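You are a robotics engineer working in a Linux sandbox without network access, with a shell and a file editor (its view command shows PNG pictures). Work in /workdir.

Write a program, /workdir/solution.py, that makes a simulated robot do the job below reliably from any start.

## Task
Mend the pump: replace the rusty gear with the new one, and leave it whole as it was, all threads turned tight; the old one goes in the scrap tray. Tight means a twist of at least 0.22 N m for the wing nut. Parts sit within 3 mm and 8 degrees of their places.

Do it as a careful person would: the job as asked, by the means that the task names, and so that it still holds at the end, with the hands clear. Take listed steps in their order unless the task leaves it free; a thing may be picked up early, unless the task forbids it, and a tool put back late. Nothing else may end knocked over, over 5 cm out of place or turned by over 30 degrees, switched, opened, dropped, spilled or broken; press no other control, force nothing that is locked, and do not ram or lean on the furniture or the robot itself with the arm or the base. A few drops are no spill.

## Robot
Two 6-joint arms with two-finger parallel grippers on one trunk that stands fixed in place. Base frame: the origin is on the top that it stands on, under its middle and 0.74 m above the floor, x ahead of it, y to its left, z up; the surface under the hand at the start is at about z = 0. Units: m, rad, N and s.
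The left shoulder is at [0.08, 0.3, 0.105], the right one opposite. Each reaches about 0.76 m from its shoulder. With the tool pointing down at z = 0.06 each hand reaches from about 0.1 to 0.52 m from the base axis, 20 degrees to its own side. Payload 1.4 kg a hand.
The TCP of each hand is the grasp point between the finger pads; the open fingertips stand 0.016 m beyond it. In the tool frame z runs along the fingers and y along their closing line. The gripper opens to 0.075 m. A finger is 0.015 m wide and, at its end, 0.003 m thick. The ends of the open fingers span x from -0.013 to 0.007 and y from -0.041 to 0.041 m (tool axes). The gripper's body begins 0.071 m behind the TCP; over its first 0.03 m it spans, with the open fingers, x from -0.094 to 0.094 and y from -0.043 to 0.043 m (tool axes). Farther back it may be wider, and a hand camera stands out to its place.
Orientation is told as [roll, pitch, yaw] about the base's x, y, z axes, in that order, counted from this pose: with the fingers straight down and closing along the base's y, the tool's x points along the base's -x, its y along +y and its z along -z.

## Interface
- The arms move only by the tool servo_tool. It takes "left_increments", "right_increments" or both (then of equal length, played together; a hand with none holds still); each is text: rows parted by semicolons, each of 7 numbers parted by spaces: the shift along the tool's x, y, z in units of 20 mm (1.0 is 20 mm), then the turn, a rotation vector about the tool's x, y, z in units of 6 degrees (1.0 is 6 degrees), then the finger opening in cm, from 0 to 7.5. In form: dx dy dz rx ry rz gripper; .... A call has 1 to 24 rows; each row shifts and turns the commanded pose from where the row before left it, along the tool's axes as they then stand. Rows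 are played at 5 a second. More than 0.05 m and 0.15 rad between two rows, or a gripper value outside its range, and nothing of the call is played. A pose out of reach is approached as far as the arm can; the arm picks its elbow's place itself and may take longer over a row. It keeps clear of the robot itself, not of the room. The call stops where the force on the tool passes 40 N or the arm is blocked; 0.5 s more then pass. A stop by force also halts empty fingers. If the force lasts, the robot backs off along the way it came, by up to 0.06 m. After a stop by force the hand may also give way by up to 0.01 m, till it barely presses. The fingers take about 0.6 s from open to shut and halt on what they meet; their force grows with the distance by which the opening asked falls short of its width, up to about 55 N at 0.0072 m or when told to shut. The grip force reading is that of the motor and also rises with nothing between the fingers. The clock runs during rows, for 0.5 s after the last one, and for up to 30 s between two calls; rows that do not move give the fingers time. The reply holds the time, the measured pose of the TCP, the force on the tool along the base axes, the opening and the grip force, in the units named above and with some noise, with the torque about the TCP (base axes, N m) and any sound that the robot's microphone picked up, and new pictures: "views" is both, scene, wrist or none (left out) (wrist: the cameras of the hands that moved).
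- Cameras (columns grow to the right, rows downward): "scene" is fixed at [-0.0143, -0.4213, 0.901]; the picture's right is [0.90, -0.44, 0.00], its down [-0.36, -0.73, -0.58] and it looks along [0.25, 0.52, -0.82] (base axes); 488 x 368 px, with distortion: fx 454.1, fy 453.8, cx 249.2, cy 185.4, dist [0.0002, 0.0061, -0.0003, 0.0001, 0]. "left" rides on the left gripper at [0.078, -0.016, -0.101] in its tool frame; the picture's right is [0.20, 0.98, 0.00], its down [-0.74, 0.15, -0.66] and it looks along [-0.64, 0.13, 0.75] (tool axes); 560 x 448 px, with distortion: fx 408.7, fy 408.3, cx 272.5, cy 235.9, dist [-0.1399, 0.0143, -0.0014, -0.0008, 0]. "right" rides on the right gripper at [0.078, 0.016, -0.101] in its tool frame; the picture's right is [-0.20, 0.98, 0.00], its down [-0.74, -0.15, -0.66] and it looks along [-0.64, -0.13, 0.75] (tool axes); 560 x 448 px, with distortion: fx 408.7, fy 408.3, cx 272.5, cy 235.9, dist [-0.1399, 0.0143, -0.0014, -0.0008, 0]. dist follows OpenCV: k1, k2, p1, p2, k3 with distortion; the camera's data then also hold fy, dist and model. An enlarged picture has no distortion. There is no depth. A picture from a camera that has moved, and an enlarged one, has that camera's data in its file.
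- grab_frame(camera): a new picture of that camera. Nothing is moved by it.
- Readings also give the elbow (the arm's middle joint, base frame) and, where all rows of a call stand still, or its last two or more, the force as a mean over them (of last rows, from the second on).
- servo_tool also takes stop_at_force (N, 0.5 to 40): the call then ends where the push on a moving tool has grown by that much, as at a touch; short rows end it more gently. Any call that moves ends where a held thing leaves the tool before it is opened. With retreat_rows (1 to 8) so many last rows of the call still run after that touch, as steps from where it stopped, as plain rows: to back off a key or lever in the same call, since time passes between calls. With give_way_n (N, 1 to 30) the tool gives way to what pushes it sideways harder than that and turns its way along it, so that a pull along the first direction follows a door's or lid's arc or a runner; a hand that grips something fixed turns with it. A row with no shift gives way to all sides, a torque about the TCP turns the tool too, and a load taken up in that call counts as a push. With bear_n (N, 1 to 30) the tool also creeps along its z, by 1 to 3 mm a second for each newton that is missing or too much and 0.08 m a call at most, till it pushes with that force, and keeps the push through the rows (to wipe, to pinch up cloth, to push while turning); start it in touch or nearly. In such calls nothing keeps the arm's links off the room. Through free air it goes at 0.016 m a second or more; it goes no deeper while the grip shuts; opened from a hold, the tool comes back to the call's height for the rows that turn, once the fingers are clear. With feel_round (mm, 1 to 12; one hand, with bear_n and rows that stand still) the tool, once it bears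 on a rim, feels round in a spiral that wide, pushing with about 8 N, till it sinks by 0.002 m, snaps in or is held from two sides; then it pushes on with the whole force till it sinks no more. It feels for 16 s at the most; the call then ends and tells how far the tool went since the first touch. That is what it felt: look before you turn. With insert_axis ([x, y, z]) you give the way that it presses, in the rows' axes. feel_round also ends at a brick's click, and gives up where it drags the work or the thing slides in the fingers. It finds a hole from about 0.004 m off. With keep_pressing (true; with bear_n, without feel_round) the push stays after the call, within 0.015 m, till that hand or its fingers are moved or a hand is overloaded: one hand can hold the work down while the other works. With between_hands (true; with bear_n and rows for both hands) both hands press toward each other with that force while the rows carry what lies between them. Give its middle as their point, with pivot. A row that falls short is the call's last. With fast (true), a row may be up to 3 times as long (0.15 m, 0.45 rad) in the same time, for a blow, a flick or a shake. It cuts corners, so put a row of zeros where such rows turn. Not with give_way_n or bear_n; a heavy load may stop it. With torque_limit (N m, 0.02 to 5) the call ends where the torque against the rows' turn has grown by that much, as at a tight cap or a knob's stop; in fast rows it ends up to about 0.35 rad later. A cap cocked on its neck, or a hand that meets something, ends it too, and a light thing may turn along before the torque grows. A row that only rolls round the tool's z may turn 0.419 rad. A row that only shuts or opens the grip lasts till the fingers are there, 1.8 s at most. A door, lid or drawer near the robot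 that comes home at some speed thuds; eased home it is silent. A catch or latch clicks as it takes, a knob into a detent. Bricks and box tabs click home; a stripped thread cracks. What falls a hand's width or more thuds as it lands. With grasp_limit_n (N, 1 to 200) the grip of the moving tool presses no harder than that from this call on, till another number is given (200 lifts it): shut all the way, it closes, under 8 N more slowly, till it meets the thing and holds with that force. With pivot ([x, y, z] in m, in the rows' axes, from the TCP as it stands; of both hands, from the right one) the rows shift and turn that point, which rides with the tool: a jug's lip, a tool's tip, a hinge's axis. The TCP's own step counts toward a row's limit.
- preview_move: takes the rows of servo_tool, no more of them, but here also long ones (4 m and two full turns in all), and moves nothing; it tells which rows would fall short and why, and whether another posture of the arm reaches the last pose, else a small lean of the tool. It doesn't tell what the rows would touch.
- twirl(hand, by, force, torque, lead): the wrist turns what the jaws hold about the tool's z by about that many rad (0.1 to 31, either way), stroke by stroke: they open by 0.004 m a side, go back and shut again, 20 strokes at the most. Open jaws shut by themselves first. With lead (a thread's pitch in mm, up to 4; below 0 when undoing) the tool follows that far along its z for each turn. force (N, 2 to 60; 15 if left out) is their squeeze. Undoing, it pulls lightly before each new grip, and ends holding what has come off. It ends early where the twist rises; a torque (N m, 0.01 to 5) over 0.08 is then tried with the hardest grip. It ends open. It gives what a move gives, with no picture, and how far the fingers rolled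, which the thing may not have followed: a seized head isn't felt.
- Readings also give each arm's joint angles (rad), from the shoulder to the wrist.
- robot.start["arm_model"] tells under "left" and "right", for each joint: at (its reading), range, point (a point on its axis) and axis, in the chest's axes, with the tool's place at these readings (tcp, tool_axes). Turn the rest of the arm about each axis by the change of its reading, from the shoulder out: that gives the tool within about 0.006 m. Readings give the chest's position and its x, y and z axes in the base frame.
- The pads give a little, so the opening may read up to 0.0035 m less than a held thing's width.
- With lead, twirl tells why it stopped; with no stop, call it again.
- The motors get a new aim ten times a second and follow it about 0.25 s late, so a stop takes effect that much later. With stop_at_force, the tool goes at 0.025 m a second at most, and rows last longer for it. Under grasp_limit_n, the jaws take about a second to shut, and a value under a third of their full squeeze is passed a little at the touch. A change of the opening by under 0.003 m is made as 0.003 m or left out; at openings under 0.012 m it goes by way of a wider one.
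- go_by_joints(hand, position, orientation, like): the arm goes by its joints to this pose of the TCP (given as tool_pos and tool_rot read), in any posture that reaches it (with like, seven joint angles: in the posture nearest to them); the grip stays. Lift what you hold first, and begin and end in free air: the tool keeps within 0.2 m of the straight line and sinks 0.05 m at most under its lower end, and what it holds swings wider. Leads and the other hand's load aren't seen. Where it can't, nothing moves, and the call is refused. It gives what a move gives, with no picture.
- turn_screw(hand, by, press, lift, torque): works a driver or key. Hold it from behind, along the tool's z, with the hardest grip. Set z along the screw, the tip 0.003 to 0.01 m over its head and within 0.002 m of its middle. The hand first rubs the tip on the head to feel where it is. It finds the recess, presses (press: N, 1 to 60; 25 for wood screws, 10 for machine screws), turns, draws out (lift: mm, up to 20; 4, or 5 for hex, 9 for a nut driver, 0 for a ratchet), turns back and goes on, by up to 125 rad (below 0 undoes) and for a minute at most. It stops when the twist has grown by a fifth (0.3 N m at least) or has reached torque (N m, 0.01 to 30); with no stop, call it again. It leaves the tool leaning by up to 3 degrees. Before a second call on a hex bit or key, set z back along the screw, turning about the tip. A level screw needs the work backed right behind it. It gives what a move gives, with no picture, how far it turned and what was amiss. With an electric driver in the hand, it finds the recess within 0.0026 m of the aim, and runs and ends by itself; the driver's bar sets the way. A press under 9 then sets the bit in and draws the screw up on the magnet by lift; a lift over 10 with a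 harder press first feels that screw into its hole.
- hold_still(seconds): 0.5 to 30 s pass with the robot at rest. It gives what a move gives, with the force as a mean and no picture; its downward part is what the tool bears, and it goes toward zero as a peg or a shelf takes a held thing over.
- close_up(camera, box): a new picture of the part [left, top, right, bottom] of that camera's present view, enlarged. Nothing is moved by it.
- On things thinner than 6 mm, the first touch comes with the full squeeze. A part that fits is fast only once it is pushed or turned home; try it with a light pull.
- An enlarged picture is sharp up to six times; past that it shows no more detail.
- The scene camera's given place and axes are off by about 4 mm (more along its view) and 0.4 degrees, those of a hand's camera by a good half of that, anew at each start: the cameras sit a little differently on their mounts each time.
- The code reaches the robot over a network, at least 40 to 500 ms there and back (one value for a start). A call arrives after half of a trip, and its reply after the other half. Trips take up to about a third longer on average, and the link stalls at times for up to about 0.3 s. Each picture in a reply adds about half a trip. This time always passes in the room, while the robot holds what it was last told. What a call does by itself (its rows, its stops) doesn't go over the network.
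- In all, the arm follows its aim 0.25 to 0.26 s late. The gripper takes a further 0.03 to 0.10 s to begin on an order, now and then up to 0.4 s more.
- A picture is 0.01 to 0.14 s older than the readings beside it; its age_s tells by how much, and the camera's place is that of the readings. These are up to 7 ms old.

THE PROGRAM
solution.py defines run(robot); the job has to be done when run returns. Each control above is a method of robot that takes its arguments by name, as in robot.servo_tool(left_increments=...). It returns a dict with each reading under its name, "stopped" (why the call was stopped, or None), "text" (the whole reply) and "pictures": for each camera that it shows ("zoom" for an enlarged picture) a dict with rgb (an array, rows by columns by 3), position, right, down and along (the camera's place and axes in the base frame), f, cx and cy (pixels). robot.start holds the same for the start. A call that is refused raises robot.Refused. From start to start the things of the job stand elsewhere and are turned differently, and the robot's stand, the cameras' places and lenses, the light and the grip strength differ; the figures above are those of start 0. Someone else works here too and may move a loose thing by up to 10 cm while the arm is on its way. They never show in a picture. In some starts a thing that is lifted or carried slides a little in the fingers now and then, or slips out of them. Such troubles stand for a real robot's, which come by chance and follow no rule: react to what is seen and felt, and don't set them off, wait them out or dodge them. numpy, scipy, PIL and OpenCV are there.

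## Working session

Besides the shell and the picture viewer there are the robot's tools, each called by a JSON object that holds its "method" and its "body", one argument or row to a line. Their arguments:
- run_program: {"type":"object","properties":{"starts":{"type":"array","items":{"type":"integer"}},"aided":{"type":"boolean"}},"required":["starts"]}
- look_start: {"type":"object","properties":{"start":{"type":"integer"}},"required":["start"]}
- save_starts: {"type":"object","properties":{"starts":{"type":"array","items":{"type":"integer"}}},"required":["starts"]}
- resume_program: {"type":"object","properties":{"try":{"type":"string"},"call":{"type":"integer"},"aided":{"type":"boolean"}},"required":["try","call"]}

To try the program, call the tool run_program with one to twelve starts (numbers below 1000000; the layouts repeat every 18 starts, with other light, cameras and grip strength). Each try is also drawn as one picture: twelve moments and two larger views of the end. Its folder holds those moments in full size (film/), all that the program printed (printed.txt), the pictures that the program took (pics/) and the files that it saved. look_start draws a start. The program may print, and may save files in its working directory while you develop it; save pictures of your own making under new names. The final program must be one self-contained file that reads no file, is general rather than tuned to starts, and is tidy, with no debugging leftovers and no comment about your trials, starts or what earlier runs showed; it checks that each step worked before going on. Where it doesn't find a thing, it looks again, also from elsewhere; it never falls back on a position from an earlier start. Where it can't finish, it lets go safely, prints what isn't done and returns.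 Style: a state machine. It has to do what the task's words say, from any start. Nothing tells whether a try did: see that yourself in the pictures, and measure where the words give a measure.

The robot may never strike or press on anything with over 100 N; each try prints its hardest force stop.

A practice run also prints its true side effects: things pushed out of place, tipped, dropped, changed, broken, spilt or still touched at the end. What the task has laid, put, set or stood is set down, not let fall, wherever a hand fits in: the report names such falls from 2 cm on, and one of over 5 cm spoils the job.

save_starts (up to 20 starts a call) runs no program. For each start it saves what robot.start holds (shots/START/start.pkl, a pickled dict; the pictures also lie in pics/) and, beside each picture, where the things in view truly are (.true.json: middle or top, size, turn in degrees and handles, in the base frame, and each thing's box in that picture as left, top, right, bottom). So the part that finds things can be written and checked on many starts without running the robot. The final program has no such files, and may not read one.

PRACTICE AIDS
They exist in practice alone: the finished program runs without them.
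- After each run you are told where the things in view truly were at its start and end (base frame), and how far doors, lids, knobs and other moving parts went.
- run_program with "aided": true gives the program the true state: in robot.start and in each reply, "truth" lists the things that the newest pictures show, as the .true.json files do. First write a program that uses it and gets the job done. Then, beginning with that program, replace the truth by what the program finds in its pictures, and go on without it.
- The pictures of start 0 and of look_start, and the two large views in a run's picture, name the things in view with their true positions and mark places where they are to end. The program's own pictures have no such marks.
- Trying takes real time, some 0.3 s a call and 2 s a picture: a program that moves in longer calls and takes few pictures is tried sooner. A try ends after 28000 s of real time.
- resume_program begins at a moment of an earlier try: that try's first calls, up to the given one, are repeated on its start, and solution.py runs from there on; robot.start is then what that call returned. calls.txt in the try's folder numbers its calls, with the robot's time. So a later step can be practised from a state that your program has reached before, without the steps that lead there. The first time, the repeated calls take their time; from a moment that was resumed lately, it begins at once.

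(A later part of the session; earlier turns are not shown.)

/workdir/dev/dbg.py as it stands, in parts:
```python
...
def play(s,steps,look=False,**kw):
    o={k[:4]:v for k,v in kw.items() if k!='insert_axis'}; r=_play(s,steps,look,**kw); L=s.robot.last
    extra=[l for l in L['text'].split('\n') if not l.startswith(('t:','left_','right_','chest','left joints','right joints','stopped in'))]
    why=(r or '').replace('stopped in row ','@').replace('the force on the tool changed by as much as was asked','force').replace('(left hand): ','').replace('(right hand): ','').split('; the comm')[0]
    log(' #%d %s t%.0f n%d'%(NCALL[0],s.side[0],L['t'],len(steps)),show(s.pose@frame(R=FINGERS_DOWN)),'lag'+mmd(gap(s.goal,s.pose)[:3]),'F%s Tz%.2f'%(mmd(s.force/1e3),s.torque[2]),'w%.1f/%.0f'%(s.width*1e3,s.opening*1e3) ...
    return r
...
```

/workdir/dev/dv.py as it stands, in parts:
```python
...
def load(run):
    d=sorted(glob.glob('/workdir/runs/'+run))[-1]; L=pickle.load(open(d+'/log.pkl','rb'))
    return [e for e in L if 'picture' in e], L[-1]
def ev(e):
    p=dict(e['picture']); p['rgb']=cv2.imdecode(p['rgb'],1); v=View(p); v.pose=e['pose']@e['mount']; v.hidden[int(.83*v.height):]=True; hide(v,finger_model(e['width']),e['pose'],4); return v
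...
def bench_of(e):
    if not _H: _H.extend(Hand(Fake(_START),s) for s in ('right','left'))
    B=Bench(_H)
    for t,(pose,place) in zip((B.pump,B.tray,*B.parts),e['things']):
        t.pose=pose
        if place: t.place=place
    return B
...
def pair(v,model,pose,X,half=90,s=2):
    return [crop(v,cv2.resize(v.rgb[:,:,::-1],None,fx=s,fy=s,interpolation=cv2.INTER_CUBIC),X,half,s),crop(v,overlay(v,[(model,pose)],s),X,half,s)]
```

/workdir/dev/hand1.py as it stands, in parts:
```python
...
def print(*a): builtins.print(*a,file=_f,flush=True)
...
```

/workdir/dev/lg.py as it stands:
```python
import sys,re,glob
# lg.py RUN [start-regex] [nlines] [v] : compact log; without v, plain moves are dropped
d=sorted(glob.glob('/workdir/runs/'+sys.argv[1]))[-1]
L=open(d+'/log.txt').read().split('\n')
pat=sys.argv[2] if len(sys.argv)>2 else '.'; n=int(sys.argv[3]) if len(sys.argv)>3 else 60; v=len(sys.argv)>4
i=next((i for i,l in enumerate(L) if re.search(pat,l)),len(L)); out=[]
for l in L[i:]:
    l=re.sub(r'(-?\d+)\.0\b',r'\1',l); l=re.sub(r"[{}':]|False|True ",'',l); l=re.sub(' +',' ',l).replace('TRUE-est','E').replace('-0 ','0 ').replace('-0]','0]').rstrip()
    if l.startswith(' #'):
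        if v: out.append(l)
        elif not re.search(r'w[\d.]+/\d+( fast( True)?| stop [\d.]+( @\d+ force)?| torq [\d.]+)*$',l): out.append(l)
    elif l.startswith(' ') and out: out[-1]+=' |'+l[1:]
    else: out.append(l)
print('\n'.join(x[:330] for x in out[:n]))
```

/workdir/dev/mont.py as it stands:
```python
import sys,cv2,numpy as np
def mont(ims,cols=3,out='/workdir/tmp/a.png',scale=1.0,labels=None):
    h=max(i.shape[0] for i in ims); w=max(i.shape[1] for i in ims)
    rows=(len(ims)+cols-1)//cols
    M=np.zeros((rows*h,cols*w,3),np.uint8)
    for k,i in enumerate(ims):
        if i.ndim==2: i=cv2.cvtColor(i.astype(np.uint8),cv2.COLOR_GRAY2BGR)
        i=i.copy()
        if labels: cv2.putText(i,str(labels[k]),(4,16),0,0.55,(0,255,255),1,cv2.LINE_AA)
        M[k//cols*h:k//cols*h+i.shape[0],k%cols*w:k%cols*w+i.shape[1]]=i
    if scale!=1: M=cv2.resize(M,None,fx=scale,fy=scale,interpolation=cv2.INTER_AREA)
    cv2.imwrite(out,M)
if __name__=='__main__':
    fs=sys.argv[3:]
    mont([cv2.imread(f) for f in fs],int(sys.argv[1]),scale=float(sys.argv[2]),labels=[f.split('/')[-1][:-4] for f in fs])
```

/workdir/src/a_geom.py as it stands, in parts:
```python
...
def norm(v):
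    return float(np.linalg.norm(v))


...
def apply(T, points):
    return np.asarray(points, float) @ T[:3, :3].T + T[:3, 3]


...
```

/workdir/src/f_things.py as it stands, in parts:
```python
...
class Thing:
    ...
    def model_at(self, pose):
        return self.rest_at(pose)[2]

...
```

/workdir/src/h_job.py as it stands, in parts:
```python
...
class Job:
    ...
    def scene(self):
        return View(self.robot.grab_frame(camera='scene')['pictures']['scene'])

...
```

View /workdir/runs/015_start71/film.png

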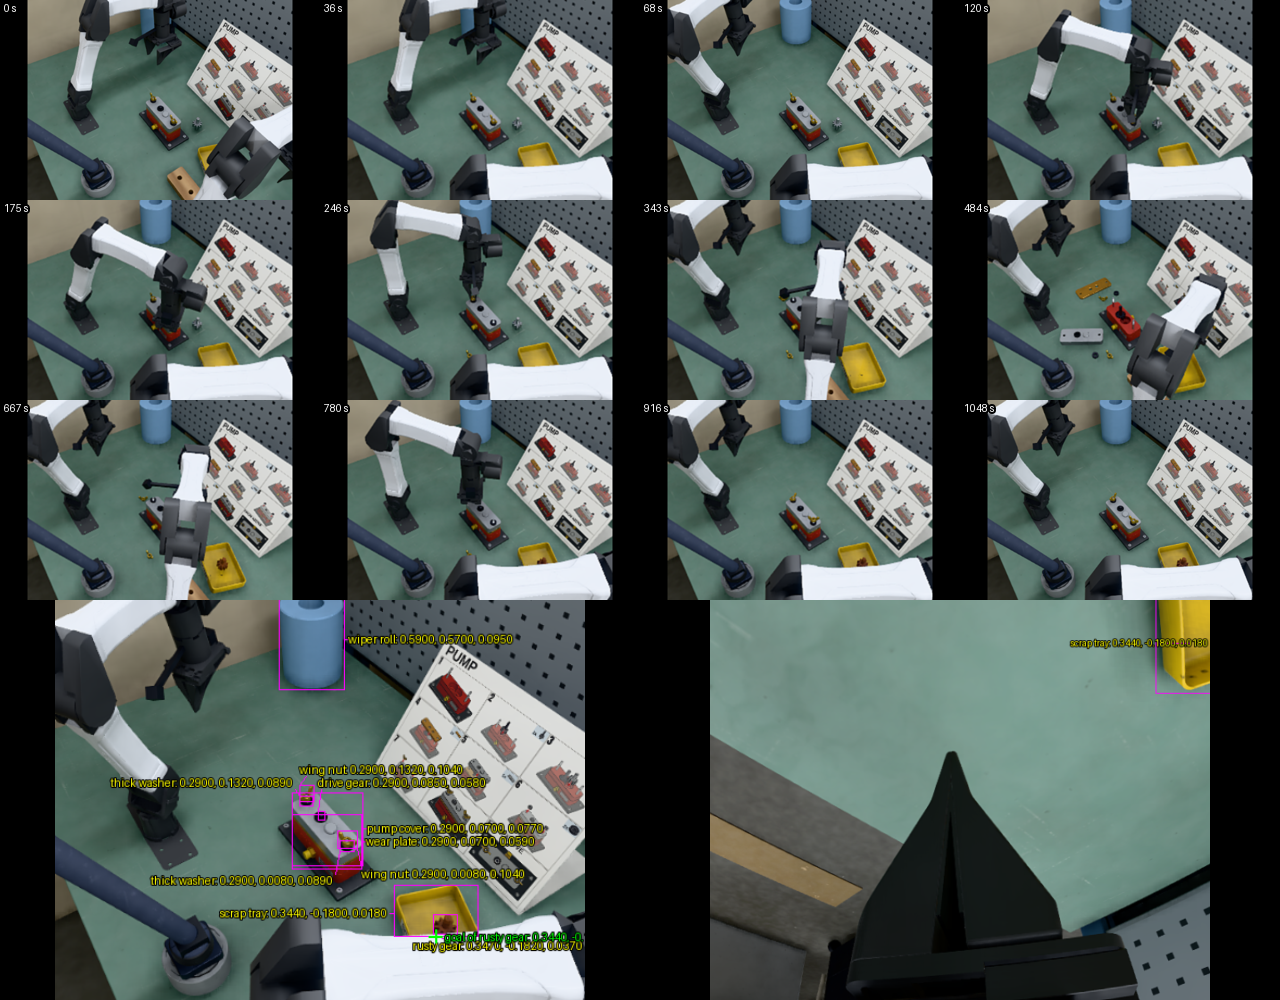

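```bash
cd /workdir; python3 dev/lg.py 015_start71 '#378 ' 18 v; echo; python3 dev/lg.py 015_start71 '#448 ' 24 v | cut -c1-200; for s in 58 66; do echo == $s; grep -B12 "^RELEASE wing nut tight" runs/015_start$s/log.txt | cut -c1-170 | grep -v sight; done
```

```text
 #378 l t842 n24 [291.5 129.1 112.5] y-125.7 t1.7 lag[1.2 1.7 1.6] F[4.4 -0.4 3] Tz0.06 w14.5/9 fast , torq 0.15
 #379 l t846 n14 [287.6 123.5 110.9] y53.6 t0.3 lag[-2.7 -4 0] F[1.6 -2.4 1.6] Tz-0.02 w14.8/9 fast True
 #380 l t849 n24 [285.1 125.1 110.9] y20.6 t0.6 lag[-8.4 2.1 0.1] F[3.1 -0.2 3] Tz-0.12 w14.8/9 fast , torq 0.15 @6 the torque grew by the amount asked
 #381 l t850 n4 [285.1 126.1 111] y19.6 t1 lag[-5.2 -1.4 0.2] F[3.5 -3.1 3.2] Tz0.10 w14.8/9
 #382 l t852 n4 [284.4 125.6 110.7] y17.2 t1.1 lag[-5.9 -1.8 -0.1] F[-1 -0.3 0.8] Tz0.17 w14.8/9
 #383 l t853 n4 [284.1 125.6 110.7] y14.1 t1 lag[-6.2 -1.8 -0.1] F[0.8 0.9 0.2] Tz0.19 w14.8/9
 #384 l t854 n4 [284.2 125.7 110.7] y11.1 t0.9 lag[-6.1 -1.7 -0.2] F[-1 1.2 0.5] Tz0.23 w14.8/9
 #385 l t856 n4 [284.2 125.9 110.8] y8.4 t1 lag[-6.1 -1.5 -0.1] F[-1.9 0.3 0] Tz0.25 w14.8/9
 #386 l t857 n4 [283.8 126.1 111] y5.7 t1 lag[-6.4 -1.3 0.2] F[-0.3 -0.3 0.5] Tz0.36 w14.8/9
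 #387 l t858 n4 [284 126.2 111] y3.1 t0.8 lag[-6.3 -1.2 0.2] F[1.1 -0.6 1.2] Tz0.36 w14.8/9
 #388 l t860 n4 [283.9 126.5 111] y0.1 t0.6 lag[-6.4 -0.9 0.2] F[-1 0.7 0.5] Tz0.38 w14.8/9
 #389 l t861 n4 [283.8 126.4 111.1] y-2.8 t0.8 lag[-6.5 -1 0.4] F[4.1 0.6 3.3] Tz0.47 w14.8/9
RELEASE wing nut tight E[0 0 1.1] dy27 tilt0/0
 #390 l t862 n1 [283.8 126.4 111.1] y-3.1 t0.8 lag[-6.5 -1 0] F[4.4 0 4.6] Tz0.42 w14.8/9
 #391 l t863 n2 [284.4 126.5 111] y-2.8 t0.9 lag[-8.4 2.1 0.1] F[-0.2 0.2 0.3] Tz0.06 w47.8/48 left hand out of reach, approached as far as the arm can row 1 (row 1 the arm cant take that pose from this posture; short by 0 m and 0.052 rad)
 #392 l t865 n4 [281.9 128.5 138.8] y-2.9 t0.9 lag[-10.9 4 -1.1] F[-1.6 1.3 -1.8] Tz0.01 w47.8/48 |sight 0.62/559 [1 0.1 0.7 -0.2 -0.1 0.3] |spot wing nut 0.64/161 [-0.1 -0.5 0.1 0 0 28.1]
CHOOSE wing nut tight E[0 0 0.9] dy-1 tilt0/0
APPROACH wing nut pump E[0.4 4.5 -0.3] dy0 tilt0/0

 #448 l t980 n11 [291 3 114.4] y-141.4 t2.5 lag[0.1 -0.7 0.3] F[2.6 -3.4 1.2] Tz0.07 w14.5/9 fast True, torq 0.25
 #449 l t984 n14 [288.6 1 113.7] y37.6 t3 lag[-1.4 -2.1 -0.4] F[2.8 -2.2 2.4] Tz-0.04 w14.5/9 fast True
 #450 l t986 n11 [291.4 3.5 113.8] y-141.7 t2.5 lag[0.5 -0.2 0.4] F[0.7 2.9 0.3] Tz0.08 w14.5/9 fast True, torq 0.25
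 #451 l t991 n14 [289.8 1.8 112.8] y37.7 t3.1 lag[-0.2 -1.2 -0.6] F[2.6 -3.6 2.4] Tz-0.02 w14.5/9 fast True
 #452 l t997 n24 [291.7 3.7 113.1] y-141.4 t2.6 lag[0.8 -0.1 0.3] F[2 -3.1 3.4] Tz0.06 w14.5/9 fast , torq 0.15
 #453 l t1002 n14 [288.8 0.9 112.7] y37.6 t2.9 lag[-1.2 -2.2 -0.1] F[2.2 -2.9 2.8] Tz-0.05 w14.5/9 fast True
 #454 l t1008 n24 [292.1 4 112.8] y-141.5 t2.5 lag[1.2 0.2 0.6] F[2.2 -3.1 4.1] Tz0.06 w14.5/9 fast , torq 0.15
 #455 l t1012 n14 [288.7 1.4 111.7] y37.6 t3 lag[-1.3 -1.6 -0.5] F[2.1 -0.9 -0.1] Tz-0.04 w14.5/9 fast True
 #456 l t1019 n24 [291.5 3.6 111.3] y-141.4 t2.5 lag[0.6 -0.2 -0.3] F[-0.5 1.4 1.9] Tz0.06 w14.5/9 fast , torq 0.15
 #457 l t1023 n14 [288.4 0.9 110.2] y37.5 t3.1 lag[-1.6 -2.1 -1.4] F[-2.6 2.7 0.6] Tz0.05 w14.8/9 fast True
 #458 l t1028 n24 [288.6 4.1 110.4] y-71.5 t2.6 lag[1.9 -2.5 1.6] F[1.3 0.9 -0.8] Tz-0.01 w14.5/9 fast , torq 0.15 @16 the torque grew by the amount asked
 #459 l t1029 n4 [288.6 3.7 110.9] y-72.4 t2.3 lag[-1.7 -0.3 -0.3] F[-1.1 0.6 -4] Tz0.18 w14.5/9
 #460 l t1031 n4 [288.8 3.8 110.9] y-74.9 t2.3 lag[-1.5 -0.2 -0.3] F[0.1 2.4 -5.3] Tz0.23 w14.5/9
 #461 l t1032 n4 [289 3.8 111.1] y-78 t2.2 lag[-1.4 -0.2 -0.1] F[0 1.1 -5.1] Tz0.24 w14.8/9
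 #462 l t1033 n4 [289.1 3.8 111.1] y-80.5 t2.1 lag[-1.3 -0.1 0] F[0.5 -0.5 -3.1] Tz0.25 w14.8/9
 #463 l t1035 n4 [289.1 3.7 111.2] y-83.6 t2 lag[-1.4 -0.3 0.1] F[1.5 0.7 -3.6] Tz0.33 w14.8/9
 #464 l t1036 n4 [289.1 3.7 111.3] y-86.1 t2.2 lag[-1.4 -0.2 0.2] F[2.5 -1.6 -1.7] Tz0.30 w14.8/9
 #465 l t1038 n4 [289.3 3.9 111.3] y-89.1 t2.4 lag[-1.2 0 0.2] F[3.5 -2.5 -1.4] Tz0.40 w14.8/9
 #466 l t1039 n4 [289.8 3.9 111.3] y-91.7 t2.3 lag[-0.7 0 0.2] F[2.4 -2.6 -1.4] Tz0.43 w14.8/9
RELEASE wing nut tight E[0 0 1.1] dy25 tilt0/0
 #467 l t1040 n1 [289.9 3.9 111.3] y-91.9 t2.3 lag[-0.6 0 0] F[1.8 -1.5 -0.7] Tz0.35 w14.8/9
 #468 l t1041 n2 [291.5 2.8 111.2] y-94.3 t2.3 lag[1 -1.2 -0.1] F[3.1 -1.6 -0.5] Tz0.04 w47.6/48
 #469 l t1042 n4 [292.2 0.9 141] y-94.7 t3.8 lag[1.8 -3.2 0.6] F[-0.2 1.4 -1.5] Tz0.02 w47.6/48 |sight 0.62/253 [0.3 0.8 -0.2 0.1 -0.2 0] |spot wing nut 0.58/162 [-0.1 -0.1 0.1 0 0 25.6]
CHOOSE wing nut tight E[0 0 0.9] dy-1 tilt0/0
== 58
 #406 l t914 n24 [338.8 231.2 112.3] y-103.0 t1.2 lag[0.3 1.5 1.3] F[2.7 1.8 -0.5] Tz0.06 w14.4/9 {'fast': False, 'torq': 0.15}  head pan, tilt: [0.12, 1.03]
 #407 l t918 n14 [337.9 227.2 111.4] y75.9 t0.2 lag[-0.5 -2.5 0.4] F[0.8 -0.2 0.3] Tz0.01 w14.4/9 {'fast': True}  head pan, tilt: [0.12, 1.03]
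 #408 l t920 n24 [336.3 227.5 111.0] y45.6 t0.6 lag[-0.1 0.9 0.0] F[3.0 0.1 1.7] Tz-0.04 w14.4/9 {'fast': False, 'torq': 0.15} @5 the torque grew by the amount asked head
 #409 l t922 n4 [336.6 228.3 111.2] y44.7 t0.3 lag[-1.8 -1.4 0.4] F[2.8 -1.0 1.3] Tz0.18 w14.4/9   head pan, tilt: [0.12, 1.03]
 #410 l t923 n4 [336.5 228.2 111.1] y41.9 t0.3 lag[-2.0 -1.5 0.2] F[-1.4 -0.6 -0.5] Tz0.20 w14.4/9   head pan, tilt: [0.12, 1.03]
 #411 l t924 n4 [336.3 227.6 111.0] y39.0 t0.3 lag[-2.2 -2.1 0.1] F[-2.6 0.9 0.2] Tz0.22 w14.4/9   head pan, tilt: [0.12, 1.03]
 #412 l t926 n4 [336.1 227.8 111.0] y36.4 t0.3 lag[-2.4 -1.9 0.2] F[-0.6 0.1 1.0] Tz0.21 w14.4/9   head pan, tilt: [0.12, 1.03]
 #413 l t927 n4 [336.2 228.1 111.0] y33.3 t0.3 lag[-2.3 -1.6 0.2] F[-3.5 -0.9 0.2] Tz0.31 w14.4/9   head pan, tilt: [0.12, 1.03]
 #414 l t929 n4 [336.0 228.0 111.1] y30.8 t0.2 lag[-2.5 -1.7 0.3] F[-2.2 1.2 1.3] Tz0.29 w14.4/9   head pan, tilt: [0.12, 1.03]
 #415 l t930 n4 [335.8 227.9 111.0] y27.6 t0.1 lag[-2.6 -1.8 0.2] F[-2.8 0.8 -0.3] Tz0.33 w14.8/9   head pan, tilt: [0.12, 1.03]
 #416 l t931 n4 [335.5 228.1 110.9] y25.1 t0.2 lag[-3.0 -1.6 0.1] F[-4.6 -0.2 -0.6] Tz0.40 w14.8/9   head pan, tilt: [0.12, 1.03]
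 #417 l t933 n4 [335.4 228.2 110.8] y22.3 t0.1 lag[-3.1 -1.5 0.1] F[-3.3 1.5 0.3] Tz0.45 w14.8/9   head pan, tilt: [0.12, 1.03]
RELEASE wing nut tight TRUE-est[0.0 0.0 1.1] dy25 tilt0/0
--
 #481 l t1092 n24 [338.5 107.1 111.4] y-123.9 t1.5 lag[1.2 1.4 0.4] F[5.7 -0.3 0.0] Tz0.10 w14.8/9 {'fast': False, 'torq': 0.15}  head pan, tilt: [0.12, 1.03]
 #482 l t1096 n14 [336.2 102.7 109.9] y55.3 t0.2 lag[-1.1 -2.9 -1.1] F[-1.4 1.3 0.1] Tz-0.01 w14.4/9 {'fast': True}  head pan, tilt: [0.12, 1.03]
 #483 l t1098 n24 [334.4 103.4 109.9] y27.3 t0.3 lag[-2.5 -0.2 1.3] F[2.6 -0.9 2.8] Tz-0.10 w14.8/9 {'fast': False, 'torq': 0.15} @5 the torque grew by the amount asked h
 #484 l t1100 n4 [335.4 104.7 110.1] y26.5 t0.2 lag[-1.9 -1.0 -0.8] F[-2.5 -0.7 0.7] Tz0.11 w14.8/9   head pan, tilt: [0.12, 1.03]
 #485 l t1101 n4 [335.1 104.4 110.2] y24.0 t0.3 lag[-2.2 -1.3 -0.7] F[-2.3 -1.7 -0.1] Tz0.18 w14.8/9   head pan, tilt: [0.12, 1.03]
 #486 l t1103 n4 [334.3 103.6 110.0] y21.1 t0.3 lag[-3.0 -2.1 -0.8] F[-4.4 0.9 0.2] Tz0.22 w14.8/9   head pan, tilt: [0.12, 1.03]
 #487 l t1104 n4 [334.0 103.8 110.4] y18.1 t0.5 lag[-3.2 -1.9 -0.5] F[-5.2 1.8 -2.2] Tz0.25 w14.8/9   head pan, tilt: [0.12, 1.03]
 #488 l t1105 n4 [333.9 103.9 110.4] y15.2 t0.6 lag[-3.4 -1.8 -0.5] F[-4.1 2.1 -1.5] Tz0.30 w14.8/9   head pan, tilt: [0.12, 1.03]
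 #489 l t1107 n4 [333.7 103.9 110.1] y12.3 t0.8 lag[-3.6 -1.8 -0.7] F[-4.1 2.1 -0.7] Tz0.30 w14.8/9   head pan, tilt: [0.12, 1.03]
 #490 l t1108 n4 [334.2 104.4 110.5] y9.5 t0.8 lag[-3.1 -1.3 -0.3] F[2.5 -1.7 -0.5] Tz0.32 w14.8/9   head pan, tilt: [0.12, 1.03]
 #491 l t1110 n4 [333.9 104.2 110.6] y7.1 t0.8 lag[-3.4 -1.5 -0.3] F[2.3 -0.3 1.0] Tz0.40 w14.8/9   head pan, tilt: [0.12, 1.03]
 #492 l t1111 n4 [333.9 104.3 110.4] y4.0 t0.6 lag[-3.4 -1.3 -0.4] F[0.1 1.8 -0.5] Tz0.46 w14.8/9   head pan, tilt: [0.12, 1.03]
RELEASE wing nut tight TRUE-est[0.0 0.0 1.1] dy25 tilt0/0
== 66
 #397 l t903 n14 [343.1 74.9 111.4] y51.9 t0.2 lag[-0.6 -0.2 -0.2] F[-0.8 -0.6 -0.8] Tz-0.03 w14.5/9 {'fast': True} 
 #398 l t909 n24 [343.8 74.5 111.8] y-127.1 t0.1 lag[0.1 -0.6 0.9] F[3.6 -1.7 5.4] Tz0.06 w14.5/9 {'fast': False, 'torq': 0.15} 
 #399 l t914 n14 [342.6 74.8 111.7] y51.6 t0.3 lag[-1.1 -0.3 0.8] F[3.0 -1.4 2.7] Tz-0.05 w14.5/9 {'fast': True} 
 #400 l t917 n24 [341.8 74.5 111.6] y20.3 t0.6 lag[1.1 -0.7 0.5] F[4.3 -1.7 3.5] Tz-0.07 w14.5/9 {'fast': False, 'torq': 0.15} @5 the torque grew by the amount asked
 #401 l t918 n4 [342.0 74.4 111.6] y19.0 t0.5 lag[-1.7 -0.7 0.8] F[-1.9 1.5 0.0] Tz0.16 w14.5/9  
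 #402 l t920 n4 [341.9 74.6 111.6] y16.2 t0.5 lag[-1.8 -0.6 0.7] F[-3.7 1.8 -0.5] Tz0.15 w14.5/9  
 #403 l t921 n4 [342.0 74.6 111.5] y13.2 t0.5 lag[-1.7 -0.6 0.7] F[-4.0 1.6 0.7] Tz0.20 w14.5/9  
 #404 l t922 n4 [341.6 74.4 111.4] y10.7 t0.8 lag[-2.0 -0.7 0.5] F[-3.7 2.1 0.1] Tz0.23 w14.5/9  
 #405 l t924 n4 [341.7 74.4 111.6] y7.8 t0.5 lag[-1.9 -0.7 0.8] F[-0.7 1.2 0.9] Tz0.28 w14.5/9  
 #406 l t925 n4 [341.8 74.5 111.6] y4.9 t0.8 lag[-1.9 -0.6 0.8] F[-4.6 2.7 -0.7] Tz0.34 w14.5/9  
 #407 l t927 n4 [341.7 74.4 111.5] y2.1 t0.6 lag[-2.0 -0.7 0.7] F[-3.0 3.2 0.3] Tz0.33 w14.7/9  
 #408 l t928 n4 [341.6 74.5 111.7] y-0.4 t0.6 lag[-2.1 -0.7 0.9] F[2.5 -0.2 2.1] Tz0.42 w14.7/9  
RELEASE wing nut tight TRUE-est[0.0 0.0 1.1] dy25 tilt0/0
--
 #479 l t1107 n24 [342.2 -48.7 110.1] y-78.5 t6.3 lag[-3.3 -2.0 2.4] F[-2.5 2.4 0.4] Tz-0.08 w14.5/9 {'fast': False, 'torq': 0.15} @17 the torque grew by the amount asked
 #480 l t1108 n4 [341.0 -49.5 111.1] y-79.7 t6.3 lag[-2.0 -1.8 -0.3] F[2.7 0.5 -0.1] Tz0.12 w14.5/9  
 #481 l t1110 n4 [341.0 -49.6 111.1] y-82.7 t6.3 lag[-2.0 -1.9 -0.3] F[3.3 -1.3 -1.2] Tz0.20 w14.7/9  
 #482 l t1111 n4 [341.1 -49.5 111.1] y-85.6 t6.5 lag[-1.9 -1.7 -0.3] F[4.9 -3.7 0.5] Tz0.19 w14.7/9  
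 #483 l t1112 n4 [341.0 -49.6 111.0] y-88.2 t6.4 lag[-2.1 -1.9 -0.4] F[-1.9 4.5 -4.4] Tz0.20 w14.7/9  
 #484 l t1114 n4 [341.2 -49.6 111.0] y-91.1 t6.1 lag[-2.0 -1.9 -0.4] F[-1.3 4.8 -3.7] Tz0.20 w14.7/9  
 #485 l t1115 n4 [341.3 -49.5 111.1] y-94.4 t6.4 lag[-2.0 -1.8 -0.3] F[2.6 0.2 0.4] Tz0.18 w14.7/9  
 #486 l t1117 n4 [341.3 -49.6 111.1] y-97.2 t6.2 lag[-2.0 -1.9 -0.3] F[-1.7 4.3 -3.8] Tz0.24 w14.7/9  
 #487 l t1118 n4 [341.4 -49.7 111.1] y-100.2 t6.2 lag[-2.0 -1.9 -0.3] F[1.6 2.0 -1.6] Tz0.23 w14.7/9  
 #488 l t1120 n4 [341.5 -49.5 111.3] y-103.2 t6.2 lag[-2.0 -1.8 -0.1] F[5.5 -5.5 0.1] Tz0.29 w14.7/9  
 #489 l t1121 n4 [341.5 -49.4 110.8] y-106.0 t6.0 lag[-2.0 -1.6 -0.5] F[-2.3 6.2 -5.5] Tz0.25 w14.7/9  
 #490 l t1123 n4 [341.7 -49.4 111.0] y-108.3 t6.1 lag[-1.9 -1.6 -0.3] F[2.6 -0.3 -0.5] Tz0.41 w14.7/9  
RELEASE wing nut tight TRUE-est[0.0 -0.0 1.1] dy23 tilt0/0
```

```bash
cd /workdir; sed -i "s/'left joints','right joints','stopped in'/'left joints','right joints','stopped in','head pan'/" dev/dbg.py; echo == 54; python3 dev/lg.py 015_start54 'CHOOSE rusty gear tray' 22; echo == 55;  python3 dev/lg.py 015_start55 'SURVEY' 2; python3 dev/lg.py 015_start55 'CHOOSE wear plate table' 8; echo == 60; python3 dev/lg.py 015_start60 'CHOOSE wear plate table' 6; echo == 56; python3 dev/lg.py 015_start56 'SURVEY' 22
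```

```text
== 54
CHOOSE rusty gear tray E[3 1.3 1.6] dy0 tilt0/0
APPROACH new gear pump |spot new gear 0.48/292 [0.1 1.2 1 -0.1 0.1 0.3] |spot new gear 0.37/312 [-0.9 0.2 0.9 0 -0.1 -0.1]
TAKE new gear pump E[0.9 1.4 -0.4] dy0 tilt0/0 |spot new gear 0.25/262 [-0.2 -0.7 0.7 -0.2 -0.1 -0.5]
LIFT new gear pump E[2.2 2 -0.2] dy1 tilt0/0 |inhand 0.03/219 0.50/197 [-0.6 0.1 -0.5 -0.1 -0.5 -0.5] E[0.9 1.5 -0.9] dy0 tilt0/1
CARRY new gear pump E[0.9 1.5 -0.9] dy0 tilt0/1
WEIGH new gear pump E[0.9 1.5 -0.9] dy0 tilt0/1 the hand has no clear way
RECOVER new gear pump E[0.9 1.5 -0.9] dy0 tilt0/1
CARRY new gear pump E[0 1.5 -1.7] dy0 tilt2/2
WEIGH new gear pump E[0 1.5 -1.7] dy0 tilt2/2 the hand has no clear way
RECOVER new gear pump E[0 1.5 -1.7] dy0 tilt2/2
CARRY new gear pump E[0.8 1.3 -1.5] dy0 tilt2/3
WEIGH new gear pump E[0.8 1.3 -1.5] dy0 tilt2/3 the hand has no clear way
RECOVER new gear pump E[0.8 1.3 -1.5] dy0 tilt2/3
CARRY new gear pump E[0.2 1.2 -1.9] dy0 tilt2/3
WEIGH new gear pump E[0.2 1.2 -1.9] dy0 tilt2/3 the hand has no clear way
RECOVER new gear pump E[0.2 1.2 -1.9] dy0 tilt2/3
CARRY new gear pump E[0.7 1.4 -1.8] dy0 tilt2/3
WEIGH new gear pump E[0.7 1.4 -1.8] dy0 tilt2/3 the hand has no clear way
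RECOVER new gear pump E[0.7 1.4 -1.8] dy0 tilt2/3
CARRY new gear pump E[0.2 1.6 -1.7] dy0 tilt3/4
WEIGH new gear pump E[0.2 1.6 -1.7] dy0 tilt3/4 the hand has no clear way
RECOVER new gear pump E[0.2 1.6 -1.7] dy0 tilt3/4
== 55
SURVEY |seek pump [351.1 117.4 -0.1] y-90 t0.3 3.1s |sight 0.63/700 [9.8 -7.6 -1.5 -2 0.9 3.2] |sight 0.55/661 [0.3 0.1 0.8 -0.2 0.1 -0.1] |sight 0.62/700 [0.8 -0.5 -0.1 0.1 -0.1 0] |sight 0.64/700 [-0.2 0.5 -0.5 0.3 0.2 -0.2] |sight 0.59/646 [9.4 -0.8 0.1 0.7 0.1 -0.4] |sight 0.49/447 [0.2 0.2 0.4 0 -0.1 0] |sight 0.59/653 [0.5
CHOOSE
CHOOSE wear plate table E[1.6 -1.4 -0.2] dy0 tilt0/1
APPROACH rusty gear tray |sight 0.60/539 [2.1 -1 -2.4 0 -0.2 0.1] |spot rusty gear 0.55/183 [-0.2 -0.3 0.1 0 0.1 18.9]
TAKE rusty gear tray E[0 0 0.1] dy-1 tilt0/0 |sight 0.58/489 [2.7 -0.6 -0.6 0 -0.1 -0.1] |spot rusty gear 0.24/60 [-0.1 -0.1 -0.5 0 0 0]
WEIGH rusty gear tray E[0 0 0.1] dy-1 tilt0/0 the rusty gear is not where it was
RECOVER rusty gear tray E[0 0 0.1] dy-1 tilt0/0
CHOOSE rusty gear tray E[0 0 0.1] dy-1 tilt0/0
SEARCH rusty gear tray E[0 0 0.1] dy-1 tilt0/0 |sight 0.57/700 [0.1 0 0.4 0 0.3 0] |seek rusty gear None 0.1s |sight 0.63/700 [1.2 0.5 -1.8 0.2 -0.1 0.1] |seek rusty gear None 0.8s |sight 0.62/700 [-0.6 1.3 0.5 0.3 0.2 0.2] |seek rusty gear None 0.1s |sight 0.57/700 [0.1 -0.8 0.6 0 0 0] |sight 0.52/573 [-0.7 -0.2 0.4 0 0.1 0] |s
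CHOOSE rusty gear tray E[89.5 159 33.2] dy10 tilt0/90
== 60
CHOOSE wear plate table E[0.9 0.2 0.4] dy0 tilt0/1
APPROACH rusty gear tray |sight 0.60/669 [0.3 0.7 -1 0.1 0.1 0] |spot rusty gear 0.51/195 [-0.2 -0.3 0.1 0 0 18.4]
TAKE rusty gear tray E[0 0 0.1] dy0 tilt0/0 |sight 0.59/447 [1.5 -0.9 -0.8 -0.1 0.1 -0.1] |spot rusty gear 0.22/77 [0 0.3 -0.5 0 0 23.3]
WEIGH rusty gear tray E[0 0 0.1] dy0 tilt0/0 the rusty gear is not where it was
RECOVER rusty gear tray E[0 0 0.1] dy0 tilt0/0
CHOOSE rusty gear tray E[0 0 0.1] dy0 tilt0/0
== 56
SURVEY |seek pump [339.8 221.8 1.1] y-89.8 t0.1 1.8s |sight 0.61/700 [5.3 -1.4 -0.3 -1.5 -1.9 3.3] |sight 0.62/601 [-1.2 0.2 2.1 -0.5 -0.1 -0.2] |sight 0.58/700 [0.5 0.7 0.1 -0.2 -0.2 -0.3] |sight 0.60/329 [0 0.1 0.3 0.1 0.1 -0.1] |sight 0.59/612 [1.2 1.7 3.7 3.1 -2.4 -2.6] |sight 0.59/633 [0.2 0.9 0.1 0 -0.2 0.1] |sight 0.57/65
CHOOSE
APPROACH new gear table E[0.3 1.8 -0.3] dy1 tilt90/90 |spot new gear 0.41/305 [-4.2 -0.8 0.6 -0.1 -0.1 0.4] |spot new gear 0.34/310 [-0.1 0.6 0.2 -0.3 -0.1 0]
TAKE new gear table E[4.4 1.8 -0.3] dy1 tilt90/90 |spot new gear 0.29/309 [1.4 -0.8 2 0 0.2 0.2]
LIFT new gear table E[2 3.6 -1.8] dy0 tilt90/90 |inhand 0.06/210 0.14/252 [0 0 0 0 0 0] E[3.2 1.5 -1.6] dy0 tilt90/90
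CARRY new gear table E[3.2 1.5 -1.6] dy0 tilt90/90
SET_DOWN new gear table E[2.6 1.5 -3] dy1 tilt91/90 |inhand 0.04/215 0.10/254 [0 0 0 0 0 0] E[2.6 1.5 -3] dy1 tilt91/90
RELEASE new gear table E[3.8 1.7 -2.6] dy0 tilt90/90 |spot new gear 0.24/305 [-0.6 2.5 0.7 -0.1 0 0.2]
WEIGH new gear table E[3.2 1.7 -2.4] dy1 tilt90/90 the new gear is not where it was
RECOVER new gear table E[3.2 1.7 -2.4] dy1 tilt90/90
CHOOSE new gear table E[3.2 1.7 -2.4] dy1 tilt90/90
SEARCH new gear table E[3.2 1.7 -2.4] dy1 tilt90/90 |sight 0.62/175 [-0.1 -0.4 -0.1 -0.1 -0.1 0] |seek new gear None 8.6s |sight 0.51/253 [2.4 -0.8 0.1 -0.2 -0.3 -0.2] |seek new gear [150.4 10.1 16.9] y-16.1 t90 1.6s
CHOOSE new gear table E[2.3 2.2 0.1] dy0 tilt90/90
APPROACH new gear table E[2.3 2.2 0.1] dy0 tilt90/90 |spot new gear 0.23/159 [-12.7 -15.7 -0.2 0 0 -8.4]
WEIGH new gear table E[2.3 2.2 0.1] dy0 tilt90/90 the new gear is not where it was
RECOVER new gear table E[2.3 2.2 0.1] dy0 tilt90/90
CHOOSE new gear table E[2.3 2.2 0.1] dy0 tilt90/90
SEARCH new gear table E[2.3 2.2 0.1] dy0 tilt90/90 |sight 0.61/188 [-0.3 0.1 -0.1 0 0 0.1] |seek new gear None 8.4s |sight 0.51/257 [0.8 0 0 -0.1 -0.2 -0.1] |seek new gear [150.6 10 16.9] y-16 t90 1.7s
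CHOOSE new gear table E[2.1 2.3 0.1] dy0 tilt90/90
APPROACH new gear table E[2.1 2.3 0.1] dy0 tilt90/90 |spot new gear 0.23/278 [0.9 0.6 0.4 0 0.1 -0.5]
WEIGH new gear table E[2.1 2.3 0.1] dy0 tilt90/90 the new gear is not where it was
RECOVER new gear table E[2.1 2.3 0.1] dy0 tilt90/90
```

```bash
cd /workdir; cat > tmp/e.py <<'E'
exec(open('/workdir/dev/dv.py').read())
ims=[]
L,_=load('015_start56'); n=0
for e in L:
    if e['part']==1 and e['state'] in('approach','take','lift','set_down','release') and e['fits']:
        B=bench_of(e); v=ev(e); P=e['fits'][-1][1]; n+=1
        if n in (2,3,4,5,6,7,8,9): ims+=pair(v,B.new.model_at(P),P,apply(P,B.new.middle),95,2)
mont(ims,4)
E
python3 tmp/e.py
```

```text
(no output)
```

View /workdir/tmp/a.png

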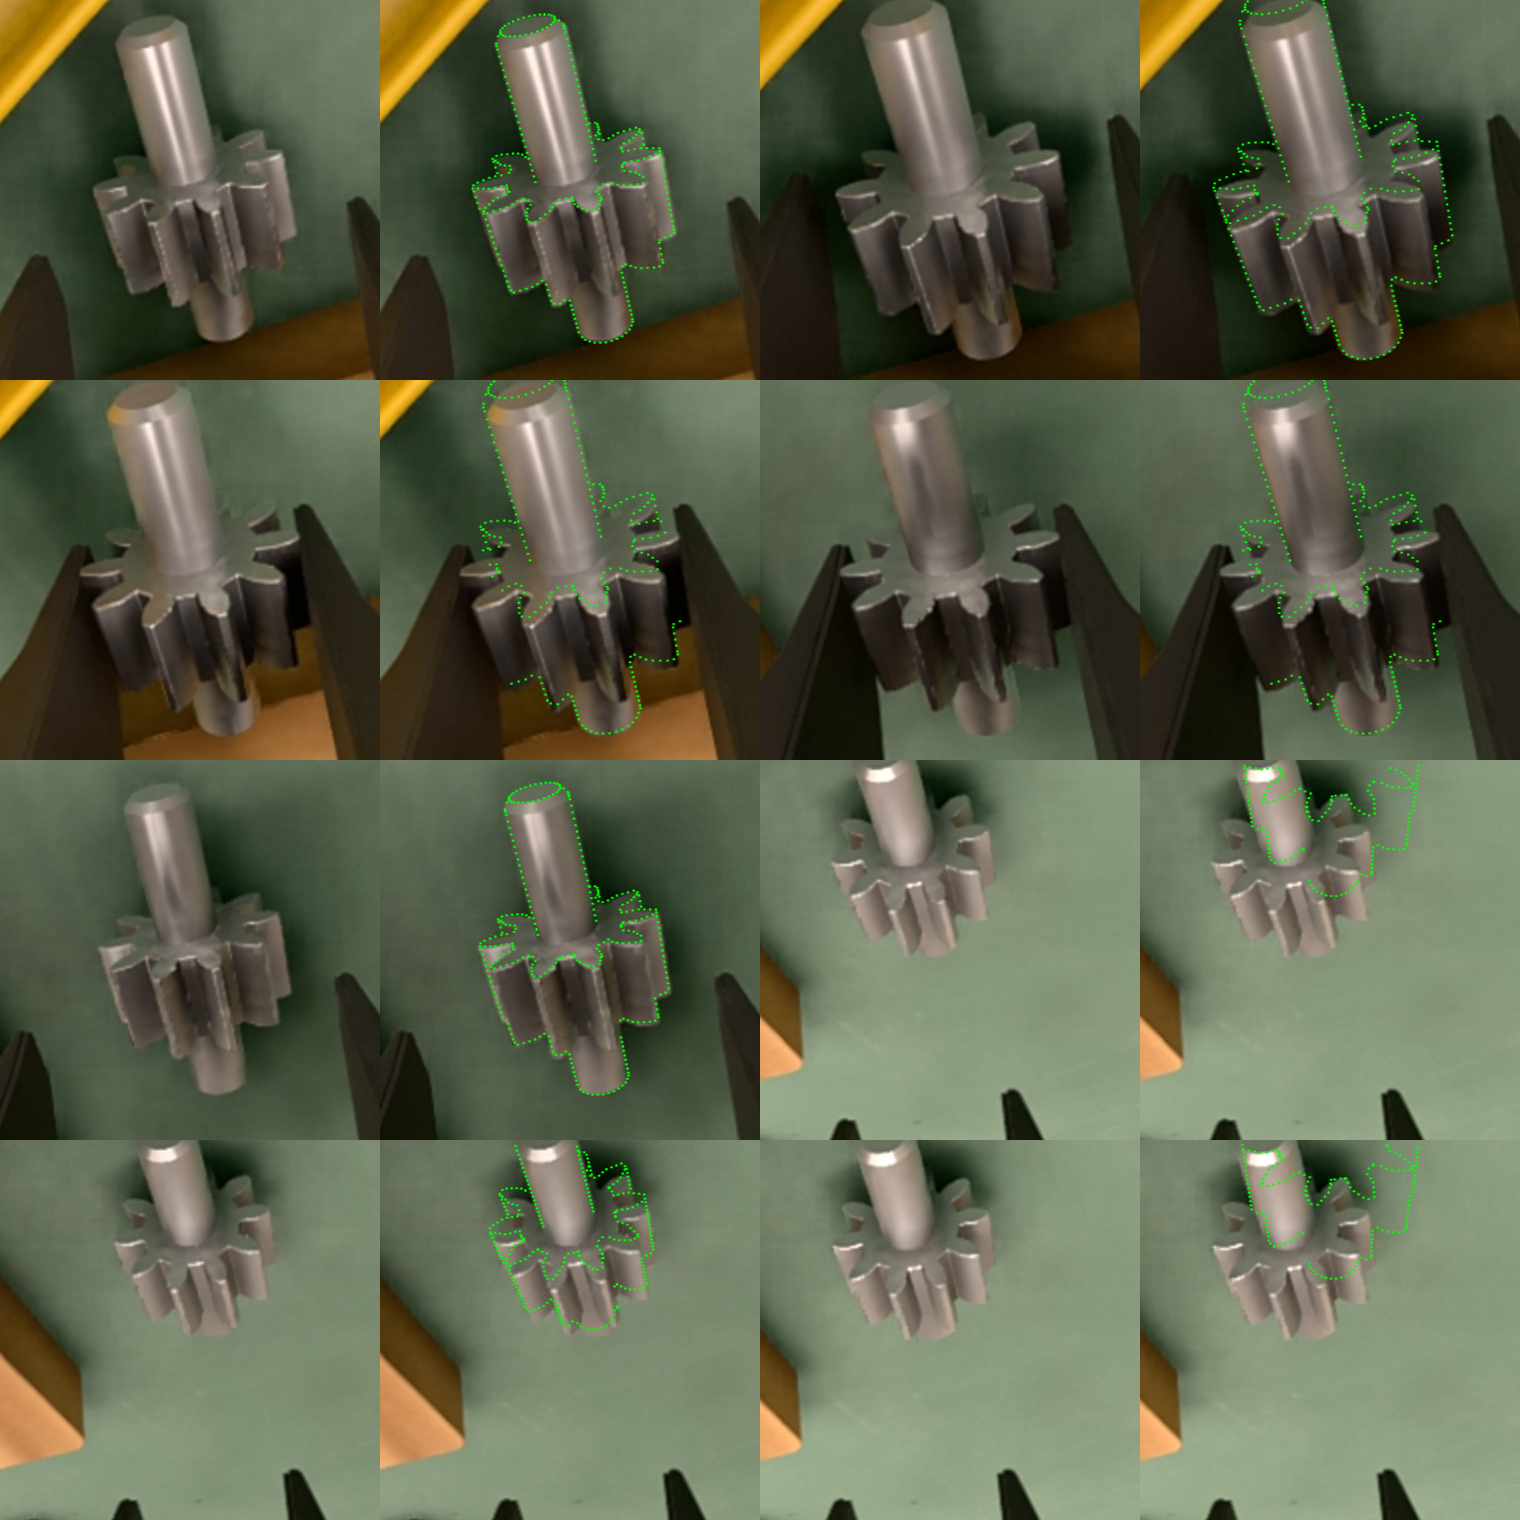

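```bash
cd /workdir; cat > tmp/e.py <<'E'
exec(open('/workdir/dev/dv.py').read())
L,last=load(sys.argv[1]); prev={}
for e in L:
    for t in e['truth']:
        if t['name'] in ('new gear','scrap tray','gear block','pump leaflet'):
            c=np.array(t['centre'])
            if t['name'] not in prev or norm(c-prev[t['name']][0])>.003: print(e['call'],e['state'],e['part'],t['name'],c,t['tilt'],'last seen',prev.get(t['name'],(0,0))[1])
            prev[t['name']]=(c,e['call'])
E
python3 tmp/e.py 015_start55; grep "seek" runs/015_start55/log.txt | head -4; grep -c . runs/015_start55/log.txt; for s in 54 55 56 58 60 66 67 71; do grep "spot leaflet" runs/015_start$s/log.txt | cut -c18-25 | tr '\n' ' '; echo; done
```

```text
3 survey None new gear [0.252 0.019 0.033] 0 last seen 0
3 survey None pump leaflet [0.64  0.008 0.133] 0 last seen 0
3 survey None gear block [ 0.26  -0.145  0.013] 0 last seen 0
3 survey None scrap tray [ 0.41  -0.156  0.018] 0 last seen 0
72 release 7 new gear [0.278 0.025 0.018] 90 last seen 66
    seek pump [351.1 117.4 -0.1] y-90.0 t0.3 3.1s
    seek scrap tray [420.1 -164.4 -0.2] y88.0 t0.4 5.2s
    seek new gear [261.6 17.3 0.1] y-5.9 t0.2 8.5s
    seek rusty gear None 0.1s
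357
0.17/296 0.12/309 0.12/309 
0.26/309 0.44/309 0.68/309 
0.51/241 0.61/251 0.51/263 
0.67/295 0.37/296 0.31/298 
0.71/298 0.71/298 0.40/251 
0.72/197 0.31/222 0.29/227 
0.55/309 0.58/309 0.56/308 
0.38/294 0.70/230 0.70/229 
```

```bash
cd /workdir; python3 dev/lg.py 015_start55 '#62 ' 18 v | cut -c1-250; cat > tmp/e.py <<'E'
exec(open('/workdir/dev/dv.py').read())
L,last=load('015_start55'); ims=[]; lab=[]
for e in L:
    if 62<=e['call']<=76: ims.append(ev(e).rgb[:,:,::-1]); lab.append('%d %s'%(e['call'],e['state']))
f=sorted(glob.glob('/workdir/runs/015_start54/pics/*scene.png')); print(f)
ims.append(cv2.imread(f[1])); lab.append('54')
mont(ims,3,scale=.8,labels=lab)
E
python3 tmp/e.py
```

```text
 #62 l t224 n5 [350.2 56.3 128] y49.4 t0.6 lag[-0.6 0.9 -0.7] F[1.3 -0.6 0.9] Tz0.01 w15/9 stop 4 @5 force
 #63 l t226 n1 [351.1 56.3 128.5] y49.3 t0.5 lag[0.3 0.9 -0.5] F[-1.3 0.7 -1.6] Tz0.02 w15/9 stop 8
LIFT wing nut table E[1.6 0.2 2.4] dy-15 tilt1/0
 #64 l t227 n1 [351.6 57.1 128.4] y49.5 t0.7 lag[0.5 0.8 -1.6] F[2.7 -1.4 -0.1] Tz0.02 w15/9 |inhand 0.06/132 0.30/114 [-3.3 0 -0.1 -0.2 -1.4 15.4] E[-0.9 -1.9 1.4] dy0 tilt1/1
CARRY wing nut table E[-0.9 -1.9 1.4] dy0 tilt1/1
 #66 l t235 n28 [240.2 85 42.7] y-86 t1 lag[0.4 2.1 -0.2] F[0.3 -0.1 1.3] Tz0.04 w15/9
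SET_DOWN wing nut table E[0.4 2.4 1.1] dy-1 tilt1/0 |inhand -0.10/117 0.23/117 [0 0 0 0 0 0] E[0.4 2.4 1.1] dy-1 tilt1/0
 #67 l t236 n1 [239.8 82.7 42.5] y-86.1 t1.3 lag[0 -0.2 -0.4] F[-1 2.6 -1] Tz0.00 w15/9
 #68 l t239 n15 [240 82 24.2] y-86 t1.2 lag[0.2 -0.8 -0.4] F[-0.4 0.7 0.9] Tz0.02 w15/9 stop 4 @10 force
 #69 l t241 n8 [240.4 81.6 23.9] y-86 t1 lag[0.6 -1.2 -0.4] F[1.2 -1.7 1.4] Tz0.01 w15/9 stop 8 @3 force
RELEASE wing nut table E[2.2 3.8 0.9] dy-1 tilt1/1
 #70 l t242 n1 [240.5 82.7 23.7] y-85.9 t1.1 lag[0.7 -0.1 -0.2] F[0.3 -0.8 2.9] Tz0.02 w15/9
 #71 l t244 n2 [240.6 82.6 23.5] y-85.9 t1.2 lag[0.8 -0.2 -0.4] F[0.8 -1.1 0.1] Tz0.00 w47.8/48
 #72 l t245 n4 [240.2 83.6 51.3] y-86 t1.5 lag[0.4 0.8 -2] F[0.1 -1 -1.2] Tz0.01 w47.8/48 |spot wing nut 0.62/184 [0.2 0.3 0.4 -0.1 -0.1 -0.2]
CHOOSE wing nut table E[0.9 2.3 -0.5] dy0 tilt0/0
APPROACH wing nut table E[0 0 0.9] dy0 tilt0/0
 #73 l t250 n13 [351.2 181.1 141.2] y-89.9 t8.5 lag[0.4 0 -0.6] F[2 -2.1 1.8] Tz0.00 w47.8/48 |sight 0.62/491 [1.5 -0.1 -0.2 0 -0.2 0.2] |spot wing nut 0.53/150 [-0.1 0.4 0.2 0 0 0]
TAKE wing nut table E[0 0 0.9] dy0 tilt0/0
['/workdir/runs/015_start54/pics/000_scene.png', '/workdir/runs/015_start54/pics/001_scene.png', '/workdir/runs/015_start54/pics/037_scene.png']
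```

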